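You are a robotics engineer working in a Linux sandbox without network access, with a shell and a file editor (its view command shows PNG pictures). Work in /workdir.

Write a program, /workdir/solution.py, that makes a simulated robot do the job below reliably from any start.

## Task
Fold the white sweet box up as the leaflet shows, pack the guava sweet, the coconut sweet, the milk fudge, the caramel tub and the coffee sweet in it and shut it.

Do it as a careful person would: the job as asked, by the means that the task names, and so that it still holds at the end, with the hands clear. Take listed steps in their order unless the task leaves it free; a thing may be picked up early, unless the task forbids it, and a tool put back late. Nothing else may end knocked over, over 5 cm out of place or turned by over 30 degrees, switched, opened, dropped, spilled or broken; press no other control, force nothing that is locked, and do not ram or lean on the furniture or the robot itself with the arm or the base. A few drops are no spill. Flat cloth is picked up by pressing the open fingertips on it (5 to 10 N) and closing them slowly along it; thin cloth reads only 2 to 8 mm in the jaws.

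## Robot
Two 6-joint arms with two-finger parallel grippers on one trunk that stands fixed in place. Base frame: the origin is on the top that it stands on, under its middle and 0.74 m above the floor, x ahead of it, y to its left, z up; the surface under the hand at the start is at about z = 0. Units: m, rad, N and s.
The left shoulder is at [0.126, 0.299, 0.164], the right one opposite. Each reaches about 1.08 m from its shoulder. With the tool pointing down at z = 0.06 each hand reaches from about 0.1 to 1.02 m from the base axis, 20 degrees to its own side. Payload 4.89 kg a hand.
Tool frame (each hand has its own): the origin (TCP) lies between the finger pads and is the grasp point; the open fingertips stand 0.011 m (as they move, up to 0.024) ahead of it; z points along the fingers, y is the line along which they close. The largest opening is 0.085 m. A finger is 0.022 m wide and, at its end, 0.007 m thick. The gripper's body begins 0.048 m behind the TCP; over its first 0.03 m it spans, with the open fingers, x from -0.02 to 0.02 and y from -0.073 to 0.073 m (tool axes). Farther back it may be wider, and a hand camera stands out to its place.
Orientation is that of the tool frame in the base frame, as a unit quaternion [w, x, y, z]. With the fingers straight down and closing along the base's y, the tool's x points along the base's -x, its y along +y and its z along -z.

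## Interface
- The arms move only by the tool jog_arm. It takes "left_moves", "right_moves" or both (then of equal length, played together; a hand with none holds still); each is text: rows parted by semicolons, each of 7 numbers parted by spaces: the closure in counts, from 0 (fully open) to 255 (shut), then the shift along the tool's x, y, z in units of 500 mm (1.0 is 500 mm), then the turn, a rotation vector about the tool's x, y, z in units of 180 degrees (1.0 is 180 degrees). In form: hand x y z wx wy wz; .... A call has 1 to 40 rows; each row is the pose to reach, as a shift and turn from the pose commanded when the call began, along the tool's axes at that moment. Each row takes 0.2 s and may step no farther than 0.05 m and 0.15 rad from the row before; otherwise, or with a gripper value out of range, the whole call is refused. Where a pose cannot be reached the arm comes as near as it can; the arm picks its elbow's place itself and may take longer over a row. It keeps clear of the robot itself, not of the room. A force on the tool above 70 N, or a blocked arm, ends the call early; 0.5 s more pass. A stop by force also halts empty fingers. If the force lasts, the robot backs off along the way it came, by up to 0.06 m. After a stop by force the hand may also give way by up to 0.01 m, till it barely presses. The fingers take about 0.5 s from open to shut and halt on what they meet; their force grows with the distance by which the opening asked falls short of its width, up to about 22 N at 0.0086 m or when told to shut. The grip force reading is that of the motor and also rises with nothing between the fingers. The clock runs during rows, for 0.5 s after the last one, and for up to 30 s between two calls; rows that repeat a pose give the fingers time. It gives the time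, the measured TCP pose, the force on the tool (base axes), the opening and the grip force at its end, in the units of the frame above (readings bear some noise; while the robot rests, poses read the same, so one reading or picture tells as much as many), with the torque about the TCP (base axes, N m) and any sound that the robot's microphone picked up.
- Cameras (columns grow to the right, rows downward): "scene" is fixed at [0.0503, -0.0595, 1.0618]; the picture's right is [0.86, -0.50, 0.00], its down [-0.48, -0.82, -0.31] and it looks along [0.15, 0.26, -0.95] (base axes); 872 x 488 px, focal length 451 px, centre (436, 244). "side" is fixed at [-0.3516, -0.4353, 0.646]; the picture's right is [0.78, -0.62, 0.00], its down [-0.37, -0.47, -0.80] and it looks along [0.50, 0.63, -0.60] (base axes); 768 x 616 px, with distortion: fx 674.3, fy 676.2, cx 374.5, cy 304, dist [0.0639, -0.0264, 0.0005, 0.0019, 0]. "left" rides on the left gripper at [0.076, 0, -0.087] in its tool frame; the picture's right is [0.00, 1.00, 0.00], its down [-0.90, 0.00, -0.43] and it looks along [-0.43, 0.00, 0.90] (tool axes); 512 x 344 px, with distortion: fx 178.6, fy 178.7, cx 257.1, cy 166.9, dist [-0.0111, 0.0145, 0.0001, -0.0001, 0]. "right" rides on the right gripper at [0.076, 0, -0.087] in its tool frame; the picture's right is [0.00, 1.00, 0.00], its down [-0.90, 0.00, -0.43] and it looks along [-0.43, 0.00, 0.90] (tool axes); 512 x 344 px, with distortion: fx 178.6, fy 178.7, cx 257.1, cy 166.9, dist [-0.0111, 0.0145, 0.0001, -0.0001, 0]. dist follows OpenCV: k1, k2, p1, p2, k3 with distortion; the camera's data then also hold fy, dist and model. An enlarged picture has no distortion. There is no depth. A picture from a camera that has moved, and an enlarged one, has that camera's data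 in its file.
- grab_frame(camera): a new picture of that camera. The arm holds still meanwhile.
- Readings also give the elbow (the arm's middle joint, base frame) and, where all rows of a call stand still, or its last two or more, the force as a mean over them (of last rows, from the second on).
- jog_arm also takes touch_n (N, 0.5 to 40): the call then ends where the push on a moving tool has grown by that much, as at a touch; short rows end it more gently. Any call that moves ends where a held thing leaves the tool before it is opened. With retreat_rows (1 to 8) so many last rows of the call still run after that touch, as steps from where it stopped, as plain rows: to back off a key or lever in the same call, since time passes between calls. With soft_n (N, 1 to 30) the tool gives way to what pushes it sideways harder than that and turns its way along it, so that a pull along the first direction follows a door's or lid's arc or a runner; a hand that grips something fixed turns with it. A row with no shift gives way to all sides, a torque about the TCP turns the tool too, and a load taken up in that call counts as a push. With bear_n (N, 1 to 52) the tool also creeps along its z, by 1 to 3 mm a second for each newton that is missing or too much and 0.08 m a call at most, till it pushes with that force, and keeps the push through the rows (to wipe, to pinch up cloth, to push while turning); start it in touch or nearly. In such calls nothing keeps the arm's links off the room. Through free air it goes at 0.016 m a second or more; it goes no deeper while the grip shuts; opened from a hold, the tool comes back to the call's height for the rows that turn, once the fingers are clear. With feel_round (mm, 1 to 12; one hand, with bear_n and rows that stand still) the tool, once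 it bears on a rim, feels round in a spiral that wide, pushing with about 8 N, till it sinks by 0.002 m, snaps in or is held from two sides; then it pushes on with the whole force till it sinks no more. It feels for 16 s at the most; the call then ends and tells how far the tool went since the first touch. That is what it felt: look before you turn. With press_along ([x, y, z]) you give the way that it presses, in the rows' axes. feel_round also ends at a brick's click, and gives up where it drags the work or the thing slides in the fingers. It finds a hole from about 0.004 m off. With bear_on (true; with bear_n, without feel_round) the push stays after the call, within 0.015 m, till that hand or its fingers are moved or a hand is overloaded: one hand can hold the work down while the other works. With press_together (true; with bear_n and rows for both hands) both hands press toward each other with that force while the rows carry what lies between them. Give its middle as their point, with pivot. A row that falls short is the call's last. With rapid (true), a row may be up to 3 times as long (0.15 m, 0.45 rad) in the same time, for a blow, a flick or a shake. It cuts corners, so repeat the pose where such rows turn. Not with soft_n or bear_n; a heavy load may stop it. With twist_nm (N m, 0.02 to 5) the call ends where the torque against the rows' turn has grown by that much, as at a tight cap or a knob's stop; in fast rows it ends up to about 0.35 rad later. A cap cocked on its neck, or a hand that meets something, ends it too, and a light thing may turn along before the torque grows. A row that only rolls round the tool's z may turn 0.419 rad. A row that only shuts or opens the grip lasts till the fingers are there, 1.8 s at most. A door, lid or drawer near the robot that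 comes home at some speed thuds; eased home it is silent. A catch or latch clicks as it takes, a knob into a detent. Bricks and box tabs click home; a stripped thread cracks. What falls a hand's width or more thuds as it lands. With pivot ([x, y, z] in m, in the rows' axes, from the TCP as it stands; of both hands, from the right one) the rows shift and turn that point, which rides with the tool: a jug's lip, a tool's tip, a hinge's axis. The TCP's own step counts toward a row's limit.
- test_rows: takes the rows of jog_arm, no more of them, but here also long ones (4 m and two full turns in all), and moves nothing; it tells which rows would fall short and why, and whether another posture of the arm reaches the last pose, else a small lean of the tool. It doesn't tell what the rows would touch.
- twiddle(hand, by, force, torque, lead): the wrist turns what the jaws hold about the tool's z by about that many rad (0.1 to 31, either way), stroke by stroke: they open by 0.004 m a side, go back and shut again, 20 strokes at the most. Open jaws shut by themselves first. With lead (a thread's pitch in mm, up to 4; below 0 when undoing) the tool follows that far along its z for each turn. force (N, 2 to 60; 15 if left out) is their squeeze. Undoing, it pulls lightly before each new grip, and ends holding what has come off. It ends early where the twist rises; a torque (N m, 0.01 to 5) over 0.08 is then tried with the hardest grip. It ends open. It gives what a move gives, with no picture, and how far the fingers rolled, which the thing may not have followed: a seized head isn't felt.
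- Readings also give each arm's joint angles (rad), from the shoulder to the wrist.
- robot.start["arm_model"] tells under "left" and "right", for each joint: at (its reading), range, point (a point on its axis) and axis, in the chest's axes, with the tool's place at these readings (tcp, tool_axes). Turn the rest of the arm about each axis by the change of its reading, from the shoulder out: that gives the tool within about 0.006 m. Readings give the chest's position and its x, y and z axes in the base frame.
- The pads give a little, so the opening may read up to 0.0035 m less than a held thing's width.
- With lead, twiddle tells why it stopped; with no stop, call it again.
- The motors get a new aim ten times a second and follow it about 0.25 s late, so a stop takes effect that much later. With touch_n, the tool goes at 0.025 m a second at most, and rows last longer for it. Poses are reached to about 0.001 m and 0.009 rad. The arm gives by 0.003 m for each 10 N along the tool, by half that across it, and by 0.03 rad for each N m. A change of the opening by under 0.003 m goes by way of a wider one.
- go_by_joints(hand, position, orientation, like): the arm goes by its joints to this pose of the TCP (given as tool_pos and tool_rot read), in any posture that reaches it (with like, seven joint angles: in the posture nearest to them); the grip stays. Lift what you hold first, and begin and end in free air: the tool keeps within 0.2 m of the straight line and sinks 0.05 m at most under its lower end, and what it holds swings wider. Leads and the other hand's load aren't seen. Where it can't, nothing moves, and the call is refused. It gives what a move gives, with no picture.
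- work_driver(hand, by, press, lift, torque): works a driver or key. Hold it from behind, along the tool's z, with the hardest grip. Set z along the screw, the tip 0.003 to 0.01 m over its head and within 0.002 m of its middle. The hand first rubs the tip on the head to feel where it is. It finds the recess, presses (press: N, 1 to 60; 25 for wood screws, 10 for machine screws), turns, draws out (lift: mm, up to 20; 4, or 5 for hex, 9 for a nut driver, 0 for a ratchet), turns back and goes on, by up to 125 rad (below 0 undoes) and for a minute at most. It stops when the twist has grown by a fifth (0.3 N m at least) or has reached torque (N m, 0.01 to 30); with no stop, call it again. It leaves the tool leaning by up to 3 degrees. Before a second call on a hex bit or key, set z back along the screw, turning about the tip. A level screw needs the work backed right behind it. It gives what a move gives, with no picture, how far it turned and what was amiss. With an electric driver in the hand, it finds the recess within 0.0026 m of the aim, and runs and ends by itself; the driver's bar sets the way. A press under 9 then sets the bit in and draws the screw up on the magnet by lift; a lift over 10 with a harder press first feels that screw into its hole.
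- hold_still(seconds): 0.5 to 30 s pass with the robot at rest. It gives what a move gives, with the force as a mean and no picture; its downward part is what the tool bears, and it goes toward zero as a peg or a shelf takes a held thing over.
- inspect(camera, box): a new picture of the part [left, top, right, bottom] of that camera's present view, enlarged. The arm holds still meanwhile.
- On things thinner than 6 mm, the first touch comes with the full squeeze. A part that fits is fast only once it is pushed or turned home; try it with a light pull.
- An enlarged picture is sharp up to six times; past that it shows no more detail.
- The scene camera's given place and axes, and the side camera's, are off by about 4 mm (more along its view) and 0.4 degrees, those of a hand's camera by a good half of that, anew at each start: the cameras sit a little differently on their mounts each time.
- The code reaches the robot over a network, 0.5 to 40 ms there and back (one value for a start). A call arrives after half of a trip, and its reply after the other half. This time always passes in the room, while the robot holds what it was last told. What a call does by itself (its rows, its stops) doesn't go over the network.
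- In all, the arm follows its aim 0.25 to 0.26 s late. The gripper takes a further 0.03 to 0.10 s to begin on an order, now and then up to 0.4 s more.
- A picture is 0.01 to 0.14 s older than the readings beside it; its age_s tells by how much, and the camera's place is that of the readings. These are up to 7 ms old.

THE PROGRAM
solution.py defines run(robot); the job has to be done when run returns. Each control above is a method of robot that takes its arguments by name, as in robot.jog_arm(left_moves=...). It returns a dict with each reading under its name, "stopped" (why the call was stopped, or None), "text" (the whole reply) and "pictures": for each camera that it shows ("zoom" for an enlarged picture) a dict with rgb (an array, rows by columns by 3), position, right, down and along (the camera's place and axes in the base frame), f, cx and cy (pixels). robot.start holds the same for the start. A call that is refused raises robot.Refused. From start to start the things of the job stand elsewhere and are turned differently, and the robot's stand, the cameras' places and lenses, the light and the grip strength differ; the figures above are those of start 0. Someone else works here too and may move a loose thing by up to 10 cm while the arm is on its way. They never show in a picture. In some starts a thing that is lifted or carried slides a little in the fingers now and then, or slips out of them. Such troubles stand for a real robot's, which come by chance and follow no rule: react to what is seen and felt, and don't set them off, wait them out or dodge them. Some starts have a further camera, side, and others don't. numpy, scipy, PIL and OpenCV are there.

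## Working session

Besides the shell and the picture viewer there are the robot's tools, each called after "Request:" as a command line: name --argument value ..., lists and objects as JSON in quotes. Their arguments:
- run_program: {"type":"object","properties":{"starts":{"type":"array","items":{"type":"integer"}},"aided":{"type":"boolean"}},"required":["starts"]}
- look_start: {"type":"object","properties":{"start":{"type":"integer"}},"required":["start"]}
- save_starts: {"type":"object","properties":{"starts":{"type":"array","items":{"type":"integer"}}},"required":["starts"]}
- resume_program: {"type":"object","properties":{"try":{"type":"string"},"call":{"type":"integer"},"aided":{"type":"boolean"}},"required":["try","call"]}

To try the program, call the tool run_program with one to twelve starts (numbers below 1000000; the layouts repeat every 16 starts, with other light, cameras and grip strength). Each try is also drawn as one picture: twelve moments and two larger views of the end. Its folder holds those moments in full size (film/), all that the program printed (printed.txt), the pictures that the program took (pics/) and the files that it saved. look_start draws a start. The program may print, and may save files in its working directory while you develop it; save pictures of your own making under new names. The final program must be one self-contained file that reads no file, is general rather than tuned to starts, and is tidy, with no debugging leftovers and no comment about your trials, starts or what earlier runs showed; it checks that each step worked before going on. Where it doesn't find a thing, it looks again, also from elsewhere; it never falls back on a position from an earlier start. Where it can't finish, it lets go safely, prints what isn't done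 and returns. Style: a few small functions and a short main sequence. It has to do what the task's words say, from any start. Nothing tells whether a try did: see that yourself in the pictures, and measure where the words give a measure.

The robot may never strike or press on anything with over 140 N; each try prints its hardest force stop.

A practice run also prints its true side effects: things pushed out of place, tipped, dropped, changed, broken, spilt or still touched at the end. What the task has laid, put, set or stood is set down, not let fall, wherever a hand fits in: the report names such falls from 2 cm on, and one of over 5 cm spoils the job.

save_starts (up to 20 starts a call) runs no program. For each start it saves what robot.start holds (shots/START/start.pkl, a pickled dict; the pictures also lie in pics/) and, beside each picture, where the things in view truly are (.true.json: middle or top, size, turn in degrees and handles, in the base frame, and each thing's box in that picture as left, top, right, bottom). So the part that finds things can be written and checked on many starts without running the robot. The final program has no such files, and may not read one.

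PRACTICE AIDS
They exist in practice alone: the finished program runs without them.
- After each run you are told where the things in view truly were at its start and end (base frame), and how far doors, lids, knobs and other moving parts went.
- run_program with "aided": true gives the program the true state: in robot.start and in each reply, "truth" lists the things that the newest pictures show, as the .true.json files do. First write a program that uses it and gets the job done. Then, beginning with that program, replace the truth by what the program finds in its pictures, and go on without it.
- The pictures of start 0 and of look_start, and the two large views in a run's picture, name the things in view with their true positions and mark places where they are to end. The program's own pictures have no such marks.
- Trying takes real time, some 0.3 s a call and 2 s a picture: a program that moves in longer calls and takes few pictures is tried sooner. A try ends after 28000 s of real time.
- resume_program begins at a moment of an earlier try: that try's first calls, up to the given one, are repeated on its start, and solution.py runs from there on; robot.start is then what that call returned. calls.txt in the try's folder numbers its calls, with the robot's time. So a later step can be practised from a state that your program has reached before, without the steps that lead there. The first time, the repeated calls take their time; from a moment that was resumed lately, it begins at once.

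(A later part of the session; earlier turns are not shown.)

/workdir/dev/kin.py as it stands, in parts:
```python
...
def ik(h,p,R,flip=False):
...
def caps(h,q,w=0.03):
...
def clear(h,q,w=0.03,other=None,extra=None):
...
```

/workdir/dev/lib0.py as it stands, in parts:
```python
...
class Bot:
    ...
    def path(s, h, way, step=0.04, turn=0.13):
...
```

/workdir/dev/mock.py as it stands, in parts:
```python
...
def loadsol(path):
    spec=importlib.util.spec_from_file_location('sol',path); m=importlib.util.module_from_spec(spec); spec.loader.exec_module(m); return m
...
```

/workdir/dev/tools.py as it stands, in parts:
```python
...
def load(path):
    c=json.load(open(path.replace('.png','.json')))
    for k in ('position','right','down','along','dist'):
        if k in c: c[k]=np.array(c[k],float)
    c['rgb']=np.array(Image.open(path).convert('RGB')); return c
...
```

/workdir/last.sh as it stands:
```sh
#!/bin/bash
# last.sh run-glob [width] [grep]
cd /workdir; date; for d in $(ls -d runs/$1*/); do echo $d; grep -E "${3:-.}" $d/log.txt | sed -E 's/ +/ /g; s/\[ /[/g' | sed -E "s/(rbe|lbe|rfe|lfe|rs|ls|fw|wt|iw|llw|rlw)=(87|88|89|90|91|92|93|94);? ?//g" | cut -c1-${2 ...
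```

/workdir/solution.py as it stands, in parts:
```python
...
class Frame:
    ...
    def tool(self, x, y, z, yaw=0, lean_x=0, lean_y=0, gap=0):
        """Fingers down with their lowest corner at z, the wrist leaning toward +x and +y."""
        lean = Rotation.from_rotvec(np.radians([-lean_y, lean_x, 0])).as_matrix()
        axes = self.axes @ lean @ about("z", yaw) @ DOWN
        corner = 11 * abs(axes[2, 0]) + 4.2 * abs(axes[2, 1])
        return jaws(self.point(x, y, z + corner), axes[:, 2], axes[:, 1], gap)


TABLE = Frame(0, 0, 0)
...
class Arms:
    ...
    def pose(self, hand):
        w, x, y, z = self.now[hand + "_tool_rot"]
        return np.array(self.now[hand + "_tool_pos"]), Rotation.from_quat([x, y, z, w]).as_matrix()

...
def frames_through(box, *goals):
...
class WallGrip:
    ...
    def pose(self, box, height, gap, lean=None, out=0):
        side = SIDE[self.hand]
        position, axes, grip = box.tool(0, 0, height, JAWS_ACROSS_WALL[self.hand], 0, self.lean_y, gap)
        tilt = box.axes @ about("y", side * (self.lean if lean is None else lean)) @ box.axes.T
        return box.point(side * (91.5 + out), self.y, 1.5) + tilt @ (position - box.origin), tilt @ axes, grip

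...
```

View /workdir/pics/rail.png

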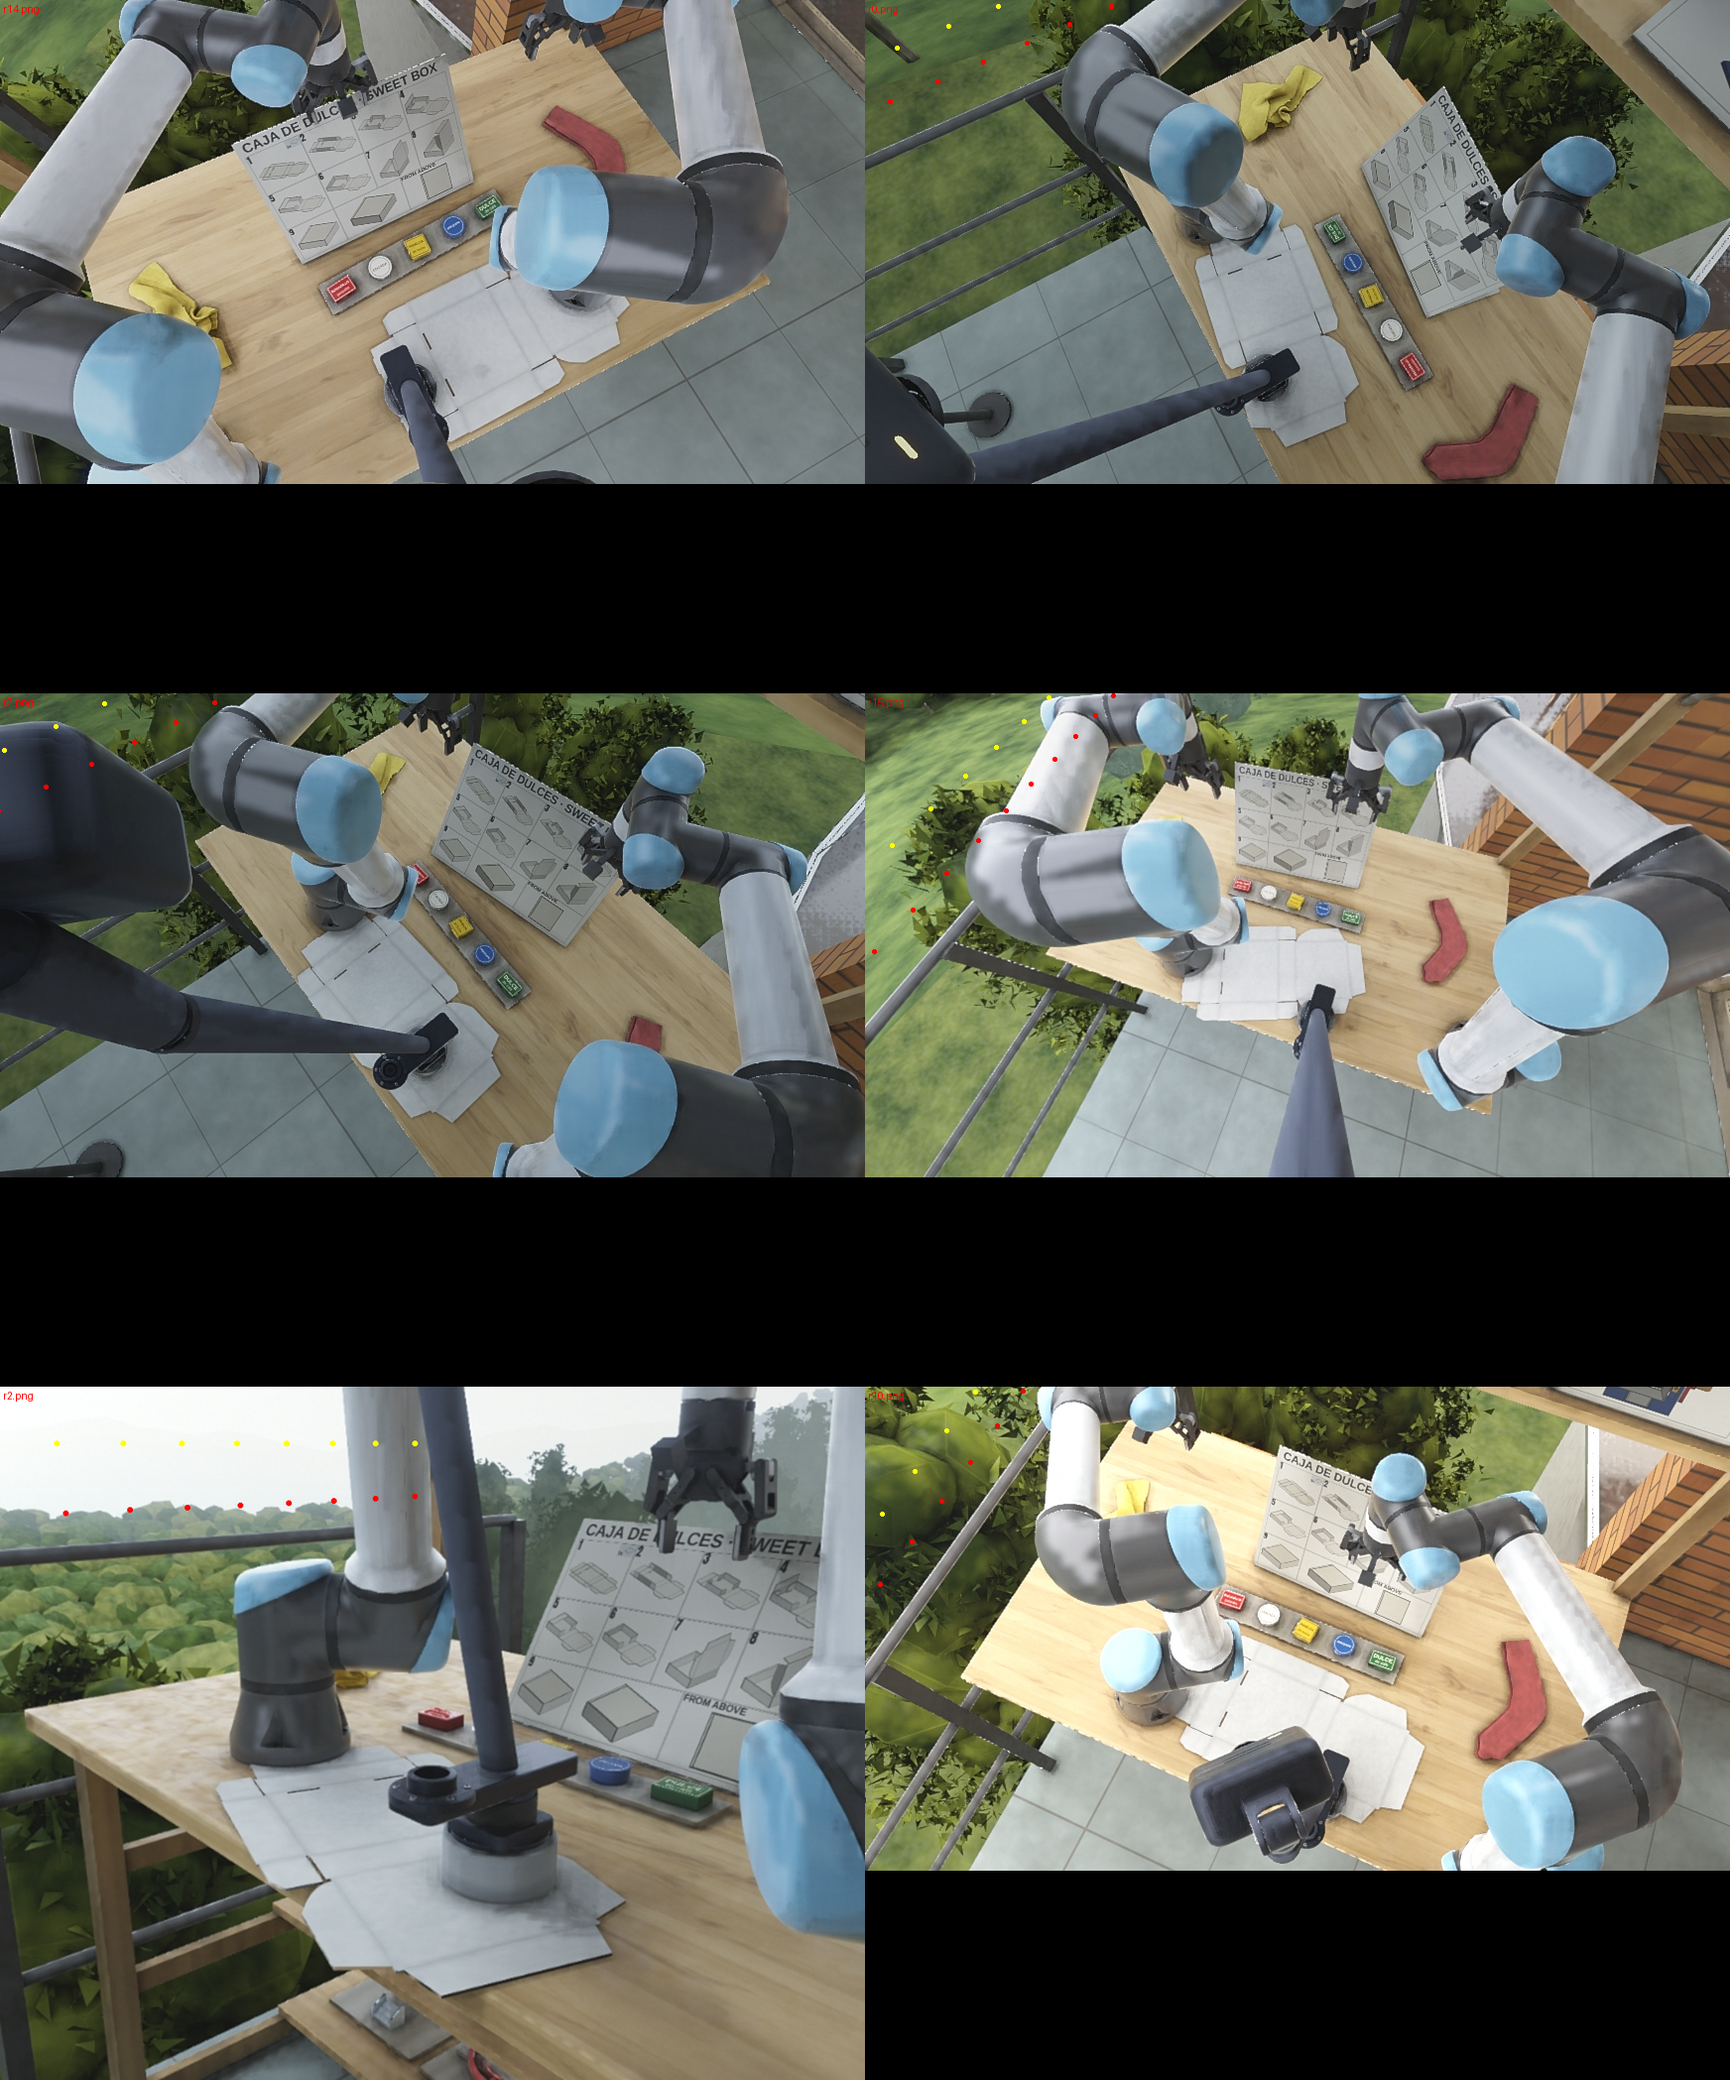

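```bash
cd /workdir; ./last.sh 042_start13 150 'side wall|swept|ear|at8|squeeze|open|rim|front|lid|free|rolled l|bent|pinch|down|v\(1|press|end|!'; python3 - <<'E'
import sys; sys.path.insert(0,'dev')
from tools import *
def ray(c,u,v): return c['position'], c['along']+c['right']*(u-c['cx'])/c['f']+c['down']*(v-c['cy'])/c['f']
A=[];B=[]
for i,cam,uv in ((2,'side',(100,162)),(10,'scene',(60,208)),(15,'scene',(50,290))):
    p,d=ray(load(f'shots/{i}/pics/000_{cam}.png'),*uv); n=np.array([-d[2],d[1]]); n/=np.linalg.norm(n); A.append(n); B.append(n@p[1:])
print('rail y,z',np.linalg.lstsq(np.array(A),np.array(B),rcond=None)[0])
for i,uv in ((0,(123,415)),(9,(787,410))):
    p,d=ray(load(f'shots/{i}/pics/000_scene.png'),*uv); print('stand',i,p+d*(-0.74-p[2])/d[2])
for i in range(16): print(i,load(f'shots/{i}/pics/000_side.png')['position'],end='; ')
E
```

```text
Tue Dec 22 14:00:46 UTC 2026
runs/042_start13/
[55.2] pinch side wall l: p=[-72,185,48] F=[0.3,0.1,0.0] w=2.9 || BOX [25,164,2] -26 t0; rbe=-44; rfe=-44; rs=84
[92.8] swept r: p=[118,138,29] F=[-0.8,-0.6,0.5] w=52.3 || BOX [24,192,2] -1 t0; lbe=152; lfe=-44; rbe=-44; rfe=-44; 
[94.9] pinched r: p=[115,138,32] F=[-5.1,1.0,-0.1] w=8.6 || BOX [27,192,2] -1 t0; lbe=172; lfe=-44; rbe=-44; rfe=-44; 
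[98.9] ear r: p=[103,131,95] F=[-0.7,-0.2,0.0] w=52.2 || BOX [27,192,2] -1 t0; rbe=-44; rfe=-44; 
[105.8] pinch side wall r: p=[134,232,49] F=[0.6,-1.0,5.9] w=3.3 || BOX [27,194,5] -1 t2; lfe=-39; ls=70; rfe=-44; 
[111.7] swept l: p=[-66,139,29] F=[-0.4,-1.1,0.7] w=52.0 || BOX [27,194,5] -1 t2; bw=2; lfe=-38; ls=71; rbe=146; 
[113.8] pinched l: p=[-65,140,33] F=[0.9,0.4,-0.1] w=8.2 || BOX [26,194,5] -1 t2; bw=2; lfe=-38; ls=71; rbe=172; 
[118.3] ear l: p=[-49,135,93] F=[8.6,6.3,-4.0] w=55.8 || BOX [24,190,19] 0 t10; bw=2; fw=-1; lfe=-29; ls=78; rbe=111; rs=70
 [119.7] ! stopped in row 4 (left hand): the held thing left the tool; the commanded pose is now the measured one
[126.9] swept l: p=[-67,203,30] F=[0.6,-0.3,0.6] w=52.0 || BOX [26,151,3] 0 t1; fw=-1; lfe=-28; ls=70; rfe=149; 
[128.8] pinched l: p=[-64,202,34] F=[3.8,-0.6,-0.3] w=8.0 || BOX [25,151,4] 0 t1; fw=-1; lfe=-27; ls=70; rfe=172; 
[132.7] ear l: p=[-52,210,97] F=[-0.2,-0.1,0.6] w=52.8 || BOX [25,152,3] -1 t1; fw=-1; lfe=-26; ls=70; 
[151.6] swept r: p=[43,113,31] F=[1.1,-0.1,-0.2] w=52.2 || BOX [-15,203,1] -90 t0; l=-1; lfe=145; 
[153.9] pinched r: p=[44,114,35] F=[-0.5,-0.3,0.1] w=8.2 || BOX [-15,203,1] -90 t0; l=-1; lfe=172; 
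[157.8] ear r: p=[48,127,97] F=[-0.2,0.5,-0.3] w=52.3 || BOX [-14,204,1] -89 t0; l=-1; 
[187.3] at8 r: p=[59,193,32] F=[-2.4,0.6,3.3] w=27.0 || BOX [-15,203,1] -89 t0; iw=60; wt=97
[188.5] squeeze r: p=[64,192,33] F=[20.4,-4.6,5.5] w=9.3 || BOX [-16,203,1] -90 t0; iw=111; wt=69
[190.2] open r: p=[66,191,99] F=[0.8,-0.1,0.0] w=30.1 || BOX [-16,203,1] -90 t0; iw=101; wt=78
[192.6] rim54 r: p=[64,204,77] F=[0.3,-0.1,0.4] w=0.0 || BOX [-16,203,1] -90 t0; iw=100; wt=79
 [193.8] ! heard: click, click
[193.8] rim51 r: p=[64,204,76] F=[0.1,-1.5,4.3] w=0.0 || BOX [-16,203,1] -90 t0; iw=98; wt=81
[194.9] rim49 r: p=[64,205,76] F=[-0.3,-2.0,6.6] w=0.0 || BOX [-16,203,1] -90 t0; iw=98; wt=81
[196.0] rim47 r: p=[64,205,76] F=[1.0,-5.3,11.4] w=0.0 || BOX [-16,203,1] -90 t0; iw=98; wt=81
[197.1] rim45 r: p=[64,205,76] F=[0.8,-5.7,15.6] w=0.0 || BOX [-16,203,1] -90 t0; iw=95; wt=84
[200.8] pinch front wall r: p=[66,156,43] F=[-3.2,0.4,-0.4] w=9.9 || BOX [-15,203,1] -90 t0; iw=96; wt=85
[208.1] pinch lid flap l: p=[-303,195,1] F=[1.1,0.0,-0.5] w=2.8 || BOX [30,194,2] -90 t0; iw=96; wt=85
[212.9] lid up l: p=[-34,196,242] F=[-0.6,1.0,1.3] w=2.8 || BOX [30,194,2] -90 t0; iw=96; l=15; lf=-38; wt=85
[220.2] free l: p=[-240,193,220] F=[0.8,0.2,0.0] w=85.1 || BOX [30,194,2] -90 t0; iw=96; l=6; lf=-10; wt=85
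[223.0] pinch lid wing l: p=[-178,323,144] F=[-0.8,-0.6,1.2] w=2.9 || BOX [30,194,2] -90 t0; iw=96; l=5; lf=-10; wt=85
[227.7] rolled l: p=[-168,246,153] F=[-2.9,1.3,0.4] w=5.1 || BOX [31,195,3] -91 t1; iw=96; l=5; lf=-54; rlw=147; wt=85
[242.3] free l: p=[-196,280,251] F=[0.1,-0.4,0.7] w=29.9 || BOX [30,194,2] -90 t0; iw=96; lf=-30; wt=85
[246.6] pinch lid wing l: p=[-179,68,142] F=[0.1,-0.3,1.0] w=2.9 || BOX [30,194,2] -90 t0; iw=96; l=6; lf=-30; wt=85
[251.3] rolled l: p=[-169,143,153] F=[-3.2,-5.1,2.4] w=5.7 || BOX [31,194,3] -90 t1; iw=96; l=3; lf=-63; llw=148; wt=85
[265.9] free l: p=[-195,111,252] F=[-0.2,0.6,-0.2] w=30.1 || BOX [30,194,2] -90 t0; iw=96; lf=-33; wt=85
[271.0] pinch lid flap l: p=[-248,156,157] F=[0.8,0.1,0.3] w=2.6 || BOX [30,194,3] -90 t0; iw=96; l=5; lf=-32; wt=85
[275.4] bent l: p=[-204,155,140] F=[1.5,-0.5,0.6] w=2.6 || BOX [30,194,2] -90 t0; iw=96; l=6; lf=99; wt=85
[281.4] free l: p=[-194,154,231] F=[0.7,0.7,-0.4] w=39.9 || BOX [30,194,2] -90 t0; iw=96; l=6; lf=56; wt=85
[297.0] pinch guava sweet r: p=[242,101,35] F=[0.0,-0.6,-0.1] w=36.0 || BOX [93,194,2] -90 t0; iw=95; lf=55; wt=84
[301.1] down r: p=[115,218,31] F=[0.7,0.0,0.0] w=36.0 || BOX [93,194,2] -90 t0; bw=35; iw=95; wt=84
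[307.0] pinch coconut sweet r: p=[249,190,34] F=[-0.4,-0.6,-0.8] w=47.7 || BOX [93,194,2] -90 t0; iw=95; wt=84
[311.0] down r: p=[63,239,37] F=[-0.1,-3.3,14.5] w=47.7 || BOX [93,195,2] -90 t0; bw=35; iw=95; wt=84
[316.4] pinch milk fudge r: p=[254,284,35] F=[0.0,0.5,0.3] w=44.2 || BOX [93,195,2] -90 t0; iw=95; lf=55; wt=84
[320.6] down r: p=[62,191,28] F=[0.7,0.4,-0.8] w=44.2 || BOX [93,195,2] -90 t0; bw=35; iw=95; wt=84
[326.9] pinch caramel tub r: p=[262,378,34] F=[0.0,0.3,-0.3] w=47.4 || BOX [93,195,2] -90 t0; iw=95; lf=55; wt=84
[331.6] down r: p=[63,143,28] F=[0.1,0.9,-0.2] w=47.4 || BOX [93,195,2] -90 t0; bw=35; iw=95; wt=84
[338.0] pinch coffee sweet r: p=[268,460,37] F=[1.0,-0.6,0.4] w=34.1 || BOX [93,195,2] -90 t0; iw=95; l=6; lf=55; wt=84
[342.8] down r: p=[116,157,31] F=[0.1,0.8,-0.6] w=34.1 || BOX [93,195,2] -90 t0; bw=35; iw=95; wt=84
[364.9] on lid r: p=[143,196,122] F=[0.9,-0.3,0.7] w=57.8 || BOX [92,195,2] -90 t0; bw=90; iw=95; l=65; lf=55; wt=84
[373.2] v(19,103,36) r: p=[161,194,107] F=[2.8,-0.7,1.7] w=32.0 || BOX [91,195,2] -90 t0; bw=86; iw=95; l=76; lf=91; wt=84
[374.4] v(16,103,36) r: p=[164,194,98] F=[3.7,-0.1,0.4] w=32.0 || BOX [91,195,2] -90 t0; bw=86; iw=95; l=79; lf=92; wt=84
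[375.5] v(13,103,36) r: p=[166,195,89] F=[2.8,0.3,1.6] w=32.0 || BOX [91,195,2] -90 t0; bw=86; iw=95; l=82; lf=92; wt=84
[376.6] v(11.5,101,37) r: p=[167,195,86] F=[1.1,0.0,0.9] w=32.0 || BOX [92,195,2] -90 t0; bw=86; iw=95; lf=92; wt=84
[380.1] press5 r: p=[138,194,86] F=[0.5,0.6,-0.7] w=0.0 || BOX [93,194,2] -90 t0; bw=87; iw=95; l=89; lf=90; wt=84
[381.0] press2 r: p=[138,195,80] F=[-0.4,0.5,0.9] w=0.0 || BOX [93,194,2] -90 t0; bw=87; iw=95; l=91; lf=88; wt=84
[381.9] press0 r: p=[139,194,76] F=[0.3,0.3,0.5] w=0.0 || BOX [93,194,2] -90 t0; bw=87; iw=95; l=93; lf=87; wt=84
[393.6] end r: p=[138,195,166] F=[-1.3,-1.1,0.2] w=0.0 || BOX [93,194,2] -90 t0; bw=87; iw=95; l=93; lf=87; wt=84
rail y,z [0.8868 0.1783]
stand 0 [-1.0065  0.4523 -0.74  ]
stand 9 [-1.0481  0.1999 -0.74  ]
0 [-0.3516 -0.4353  0.646 ]; 1 [0.8315 0.6197 0.6024]; 2 [-0.5296 -0.4979  0.3687]; 3 [-0.3954 -0.3773  0.6732]; 4 [-0.3641 -0.4394  0.6585]; 5 [-0.1166 -0.2652  0.8558]; 6 [-0.365  -0.2388  0.8636]; 7 [ 0.3032 -0.5792  0.6468]; 8 [-0.3593 -0.4065  0.7512]; 9 [-0.2648  0.2724  0.8512]; 10 [-0.3492 -0.3966  0.6596]; 11 [-0.1204 -0.8627  0.8479]; 12 [ 0.1418 -0.699   0.3978]; 13 [-0.6023 -0.6023  0.8267]; 14 [ 1.3141 -0.6083  1.2103]; 15 [ 0.351  -0.5363  0.6256]; 
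```

```bash
cd /workdir; cat > dev/k8.py <<'E'
import sys; sys.path.insert(0,'/workdir/dev')
import kin, numpy as np, itertools
from mock import loadsol
m=loadsol('/workdir/solution.py'); F=m.Frame
Rr=m.TABLE.tool(300,-100,200,90,0); oc=kin.caps('right',kin.ik('right',Rr[0],Rr[1]),0.0)
class G(m.WallGrip):
    def __init__(s,y,ly,lean): s.hand='left'; s.y=y; s.lean_y=ly; s.lean=lean
res=[]
for y,ly,lean in itertools.product((-18,0,18),(-10,-5,0,5),(6,12)):
    g=G(y,ly,lean); out=[]
    for f,gap,hh in [(F(0.03,0.19+0.0012*a,a),44,h) for a in (-20,0,20) for h in (22,85)]+[(f,3,22) for f in m.frames_through(F(0.03,0.19,0),F(0.0,0.235,30),F(0.0,0.235,140),F(0.03,0.2,180))]+[(F(0.03,0.2,180),44,h) for h in (22,85)]:
        p=g.pose(f,hh,gap); c=kin.clear('left',kin.ik('left',p[0],p[1]),gap/1000,other=oc); out.append((round(float(c[0]),3),c[1],round(f.yaw),hh))
    res.append((min(out),y,ly,lean))
for r in sorted(res)[::-1][:8]: print(r)
E
python3 dev/k8.py
```

```text
((0.047, 'w2/tube', 76, 22), 0, 0, 12)
((0.046, 'w1/base', 180, 22), 18, -5, 12)
((0.041, 'w1/base', 180, 22), -18, 0, 12)
((0.041, 'w1/base', -20, 22), -18, 5, 12)
((0.038, 'w1/base', 180, 22), 0, 0, 6)
((0.036, 'w1/base', -20, 22), -18, 5, 6)
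((0.035, 'w1/base', 180, 22), 0, -5, 12)
((0.035, 'w1/base', -20, 22), 18, 0, 12)
```

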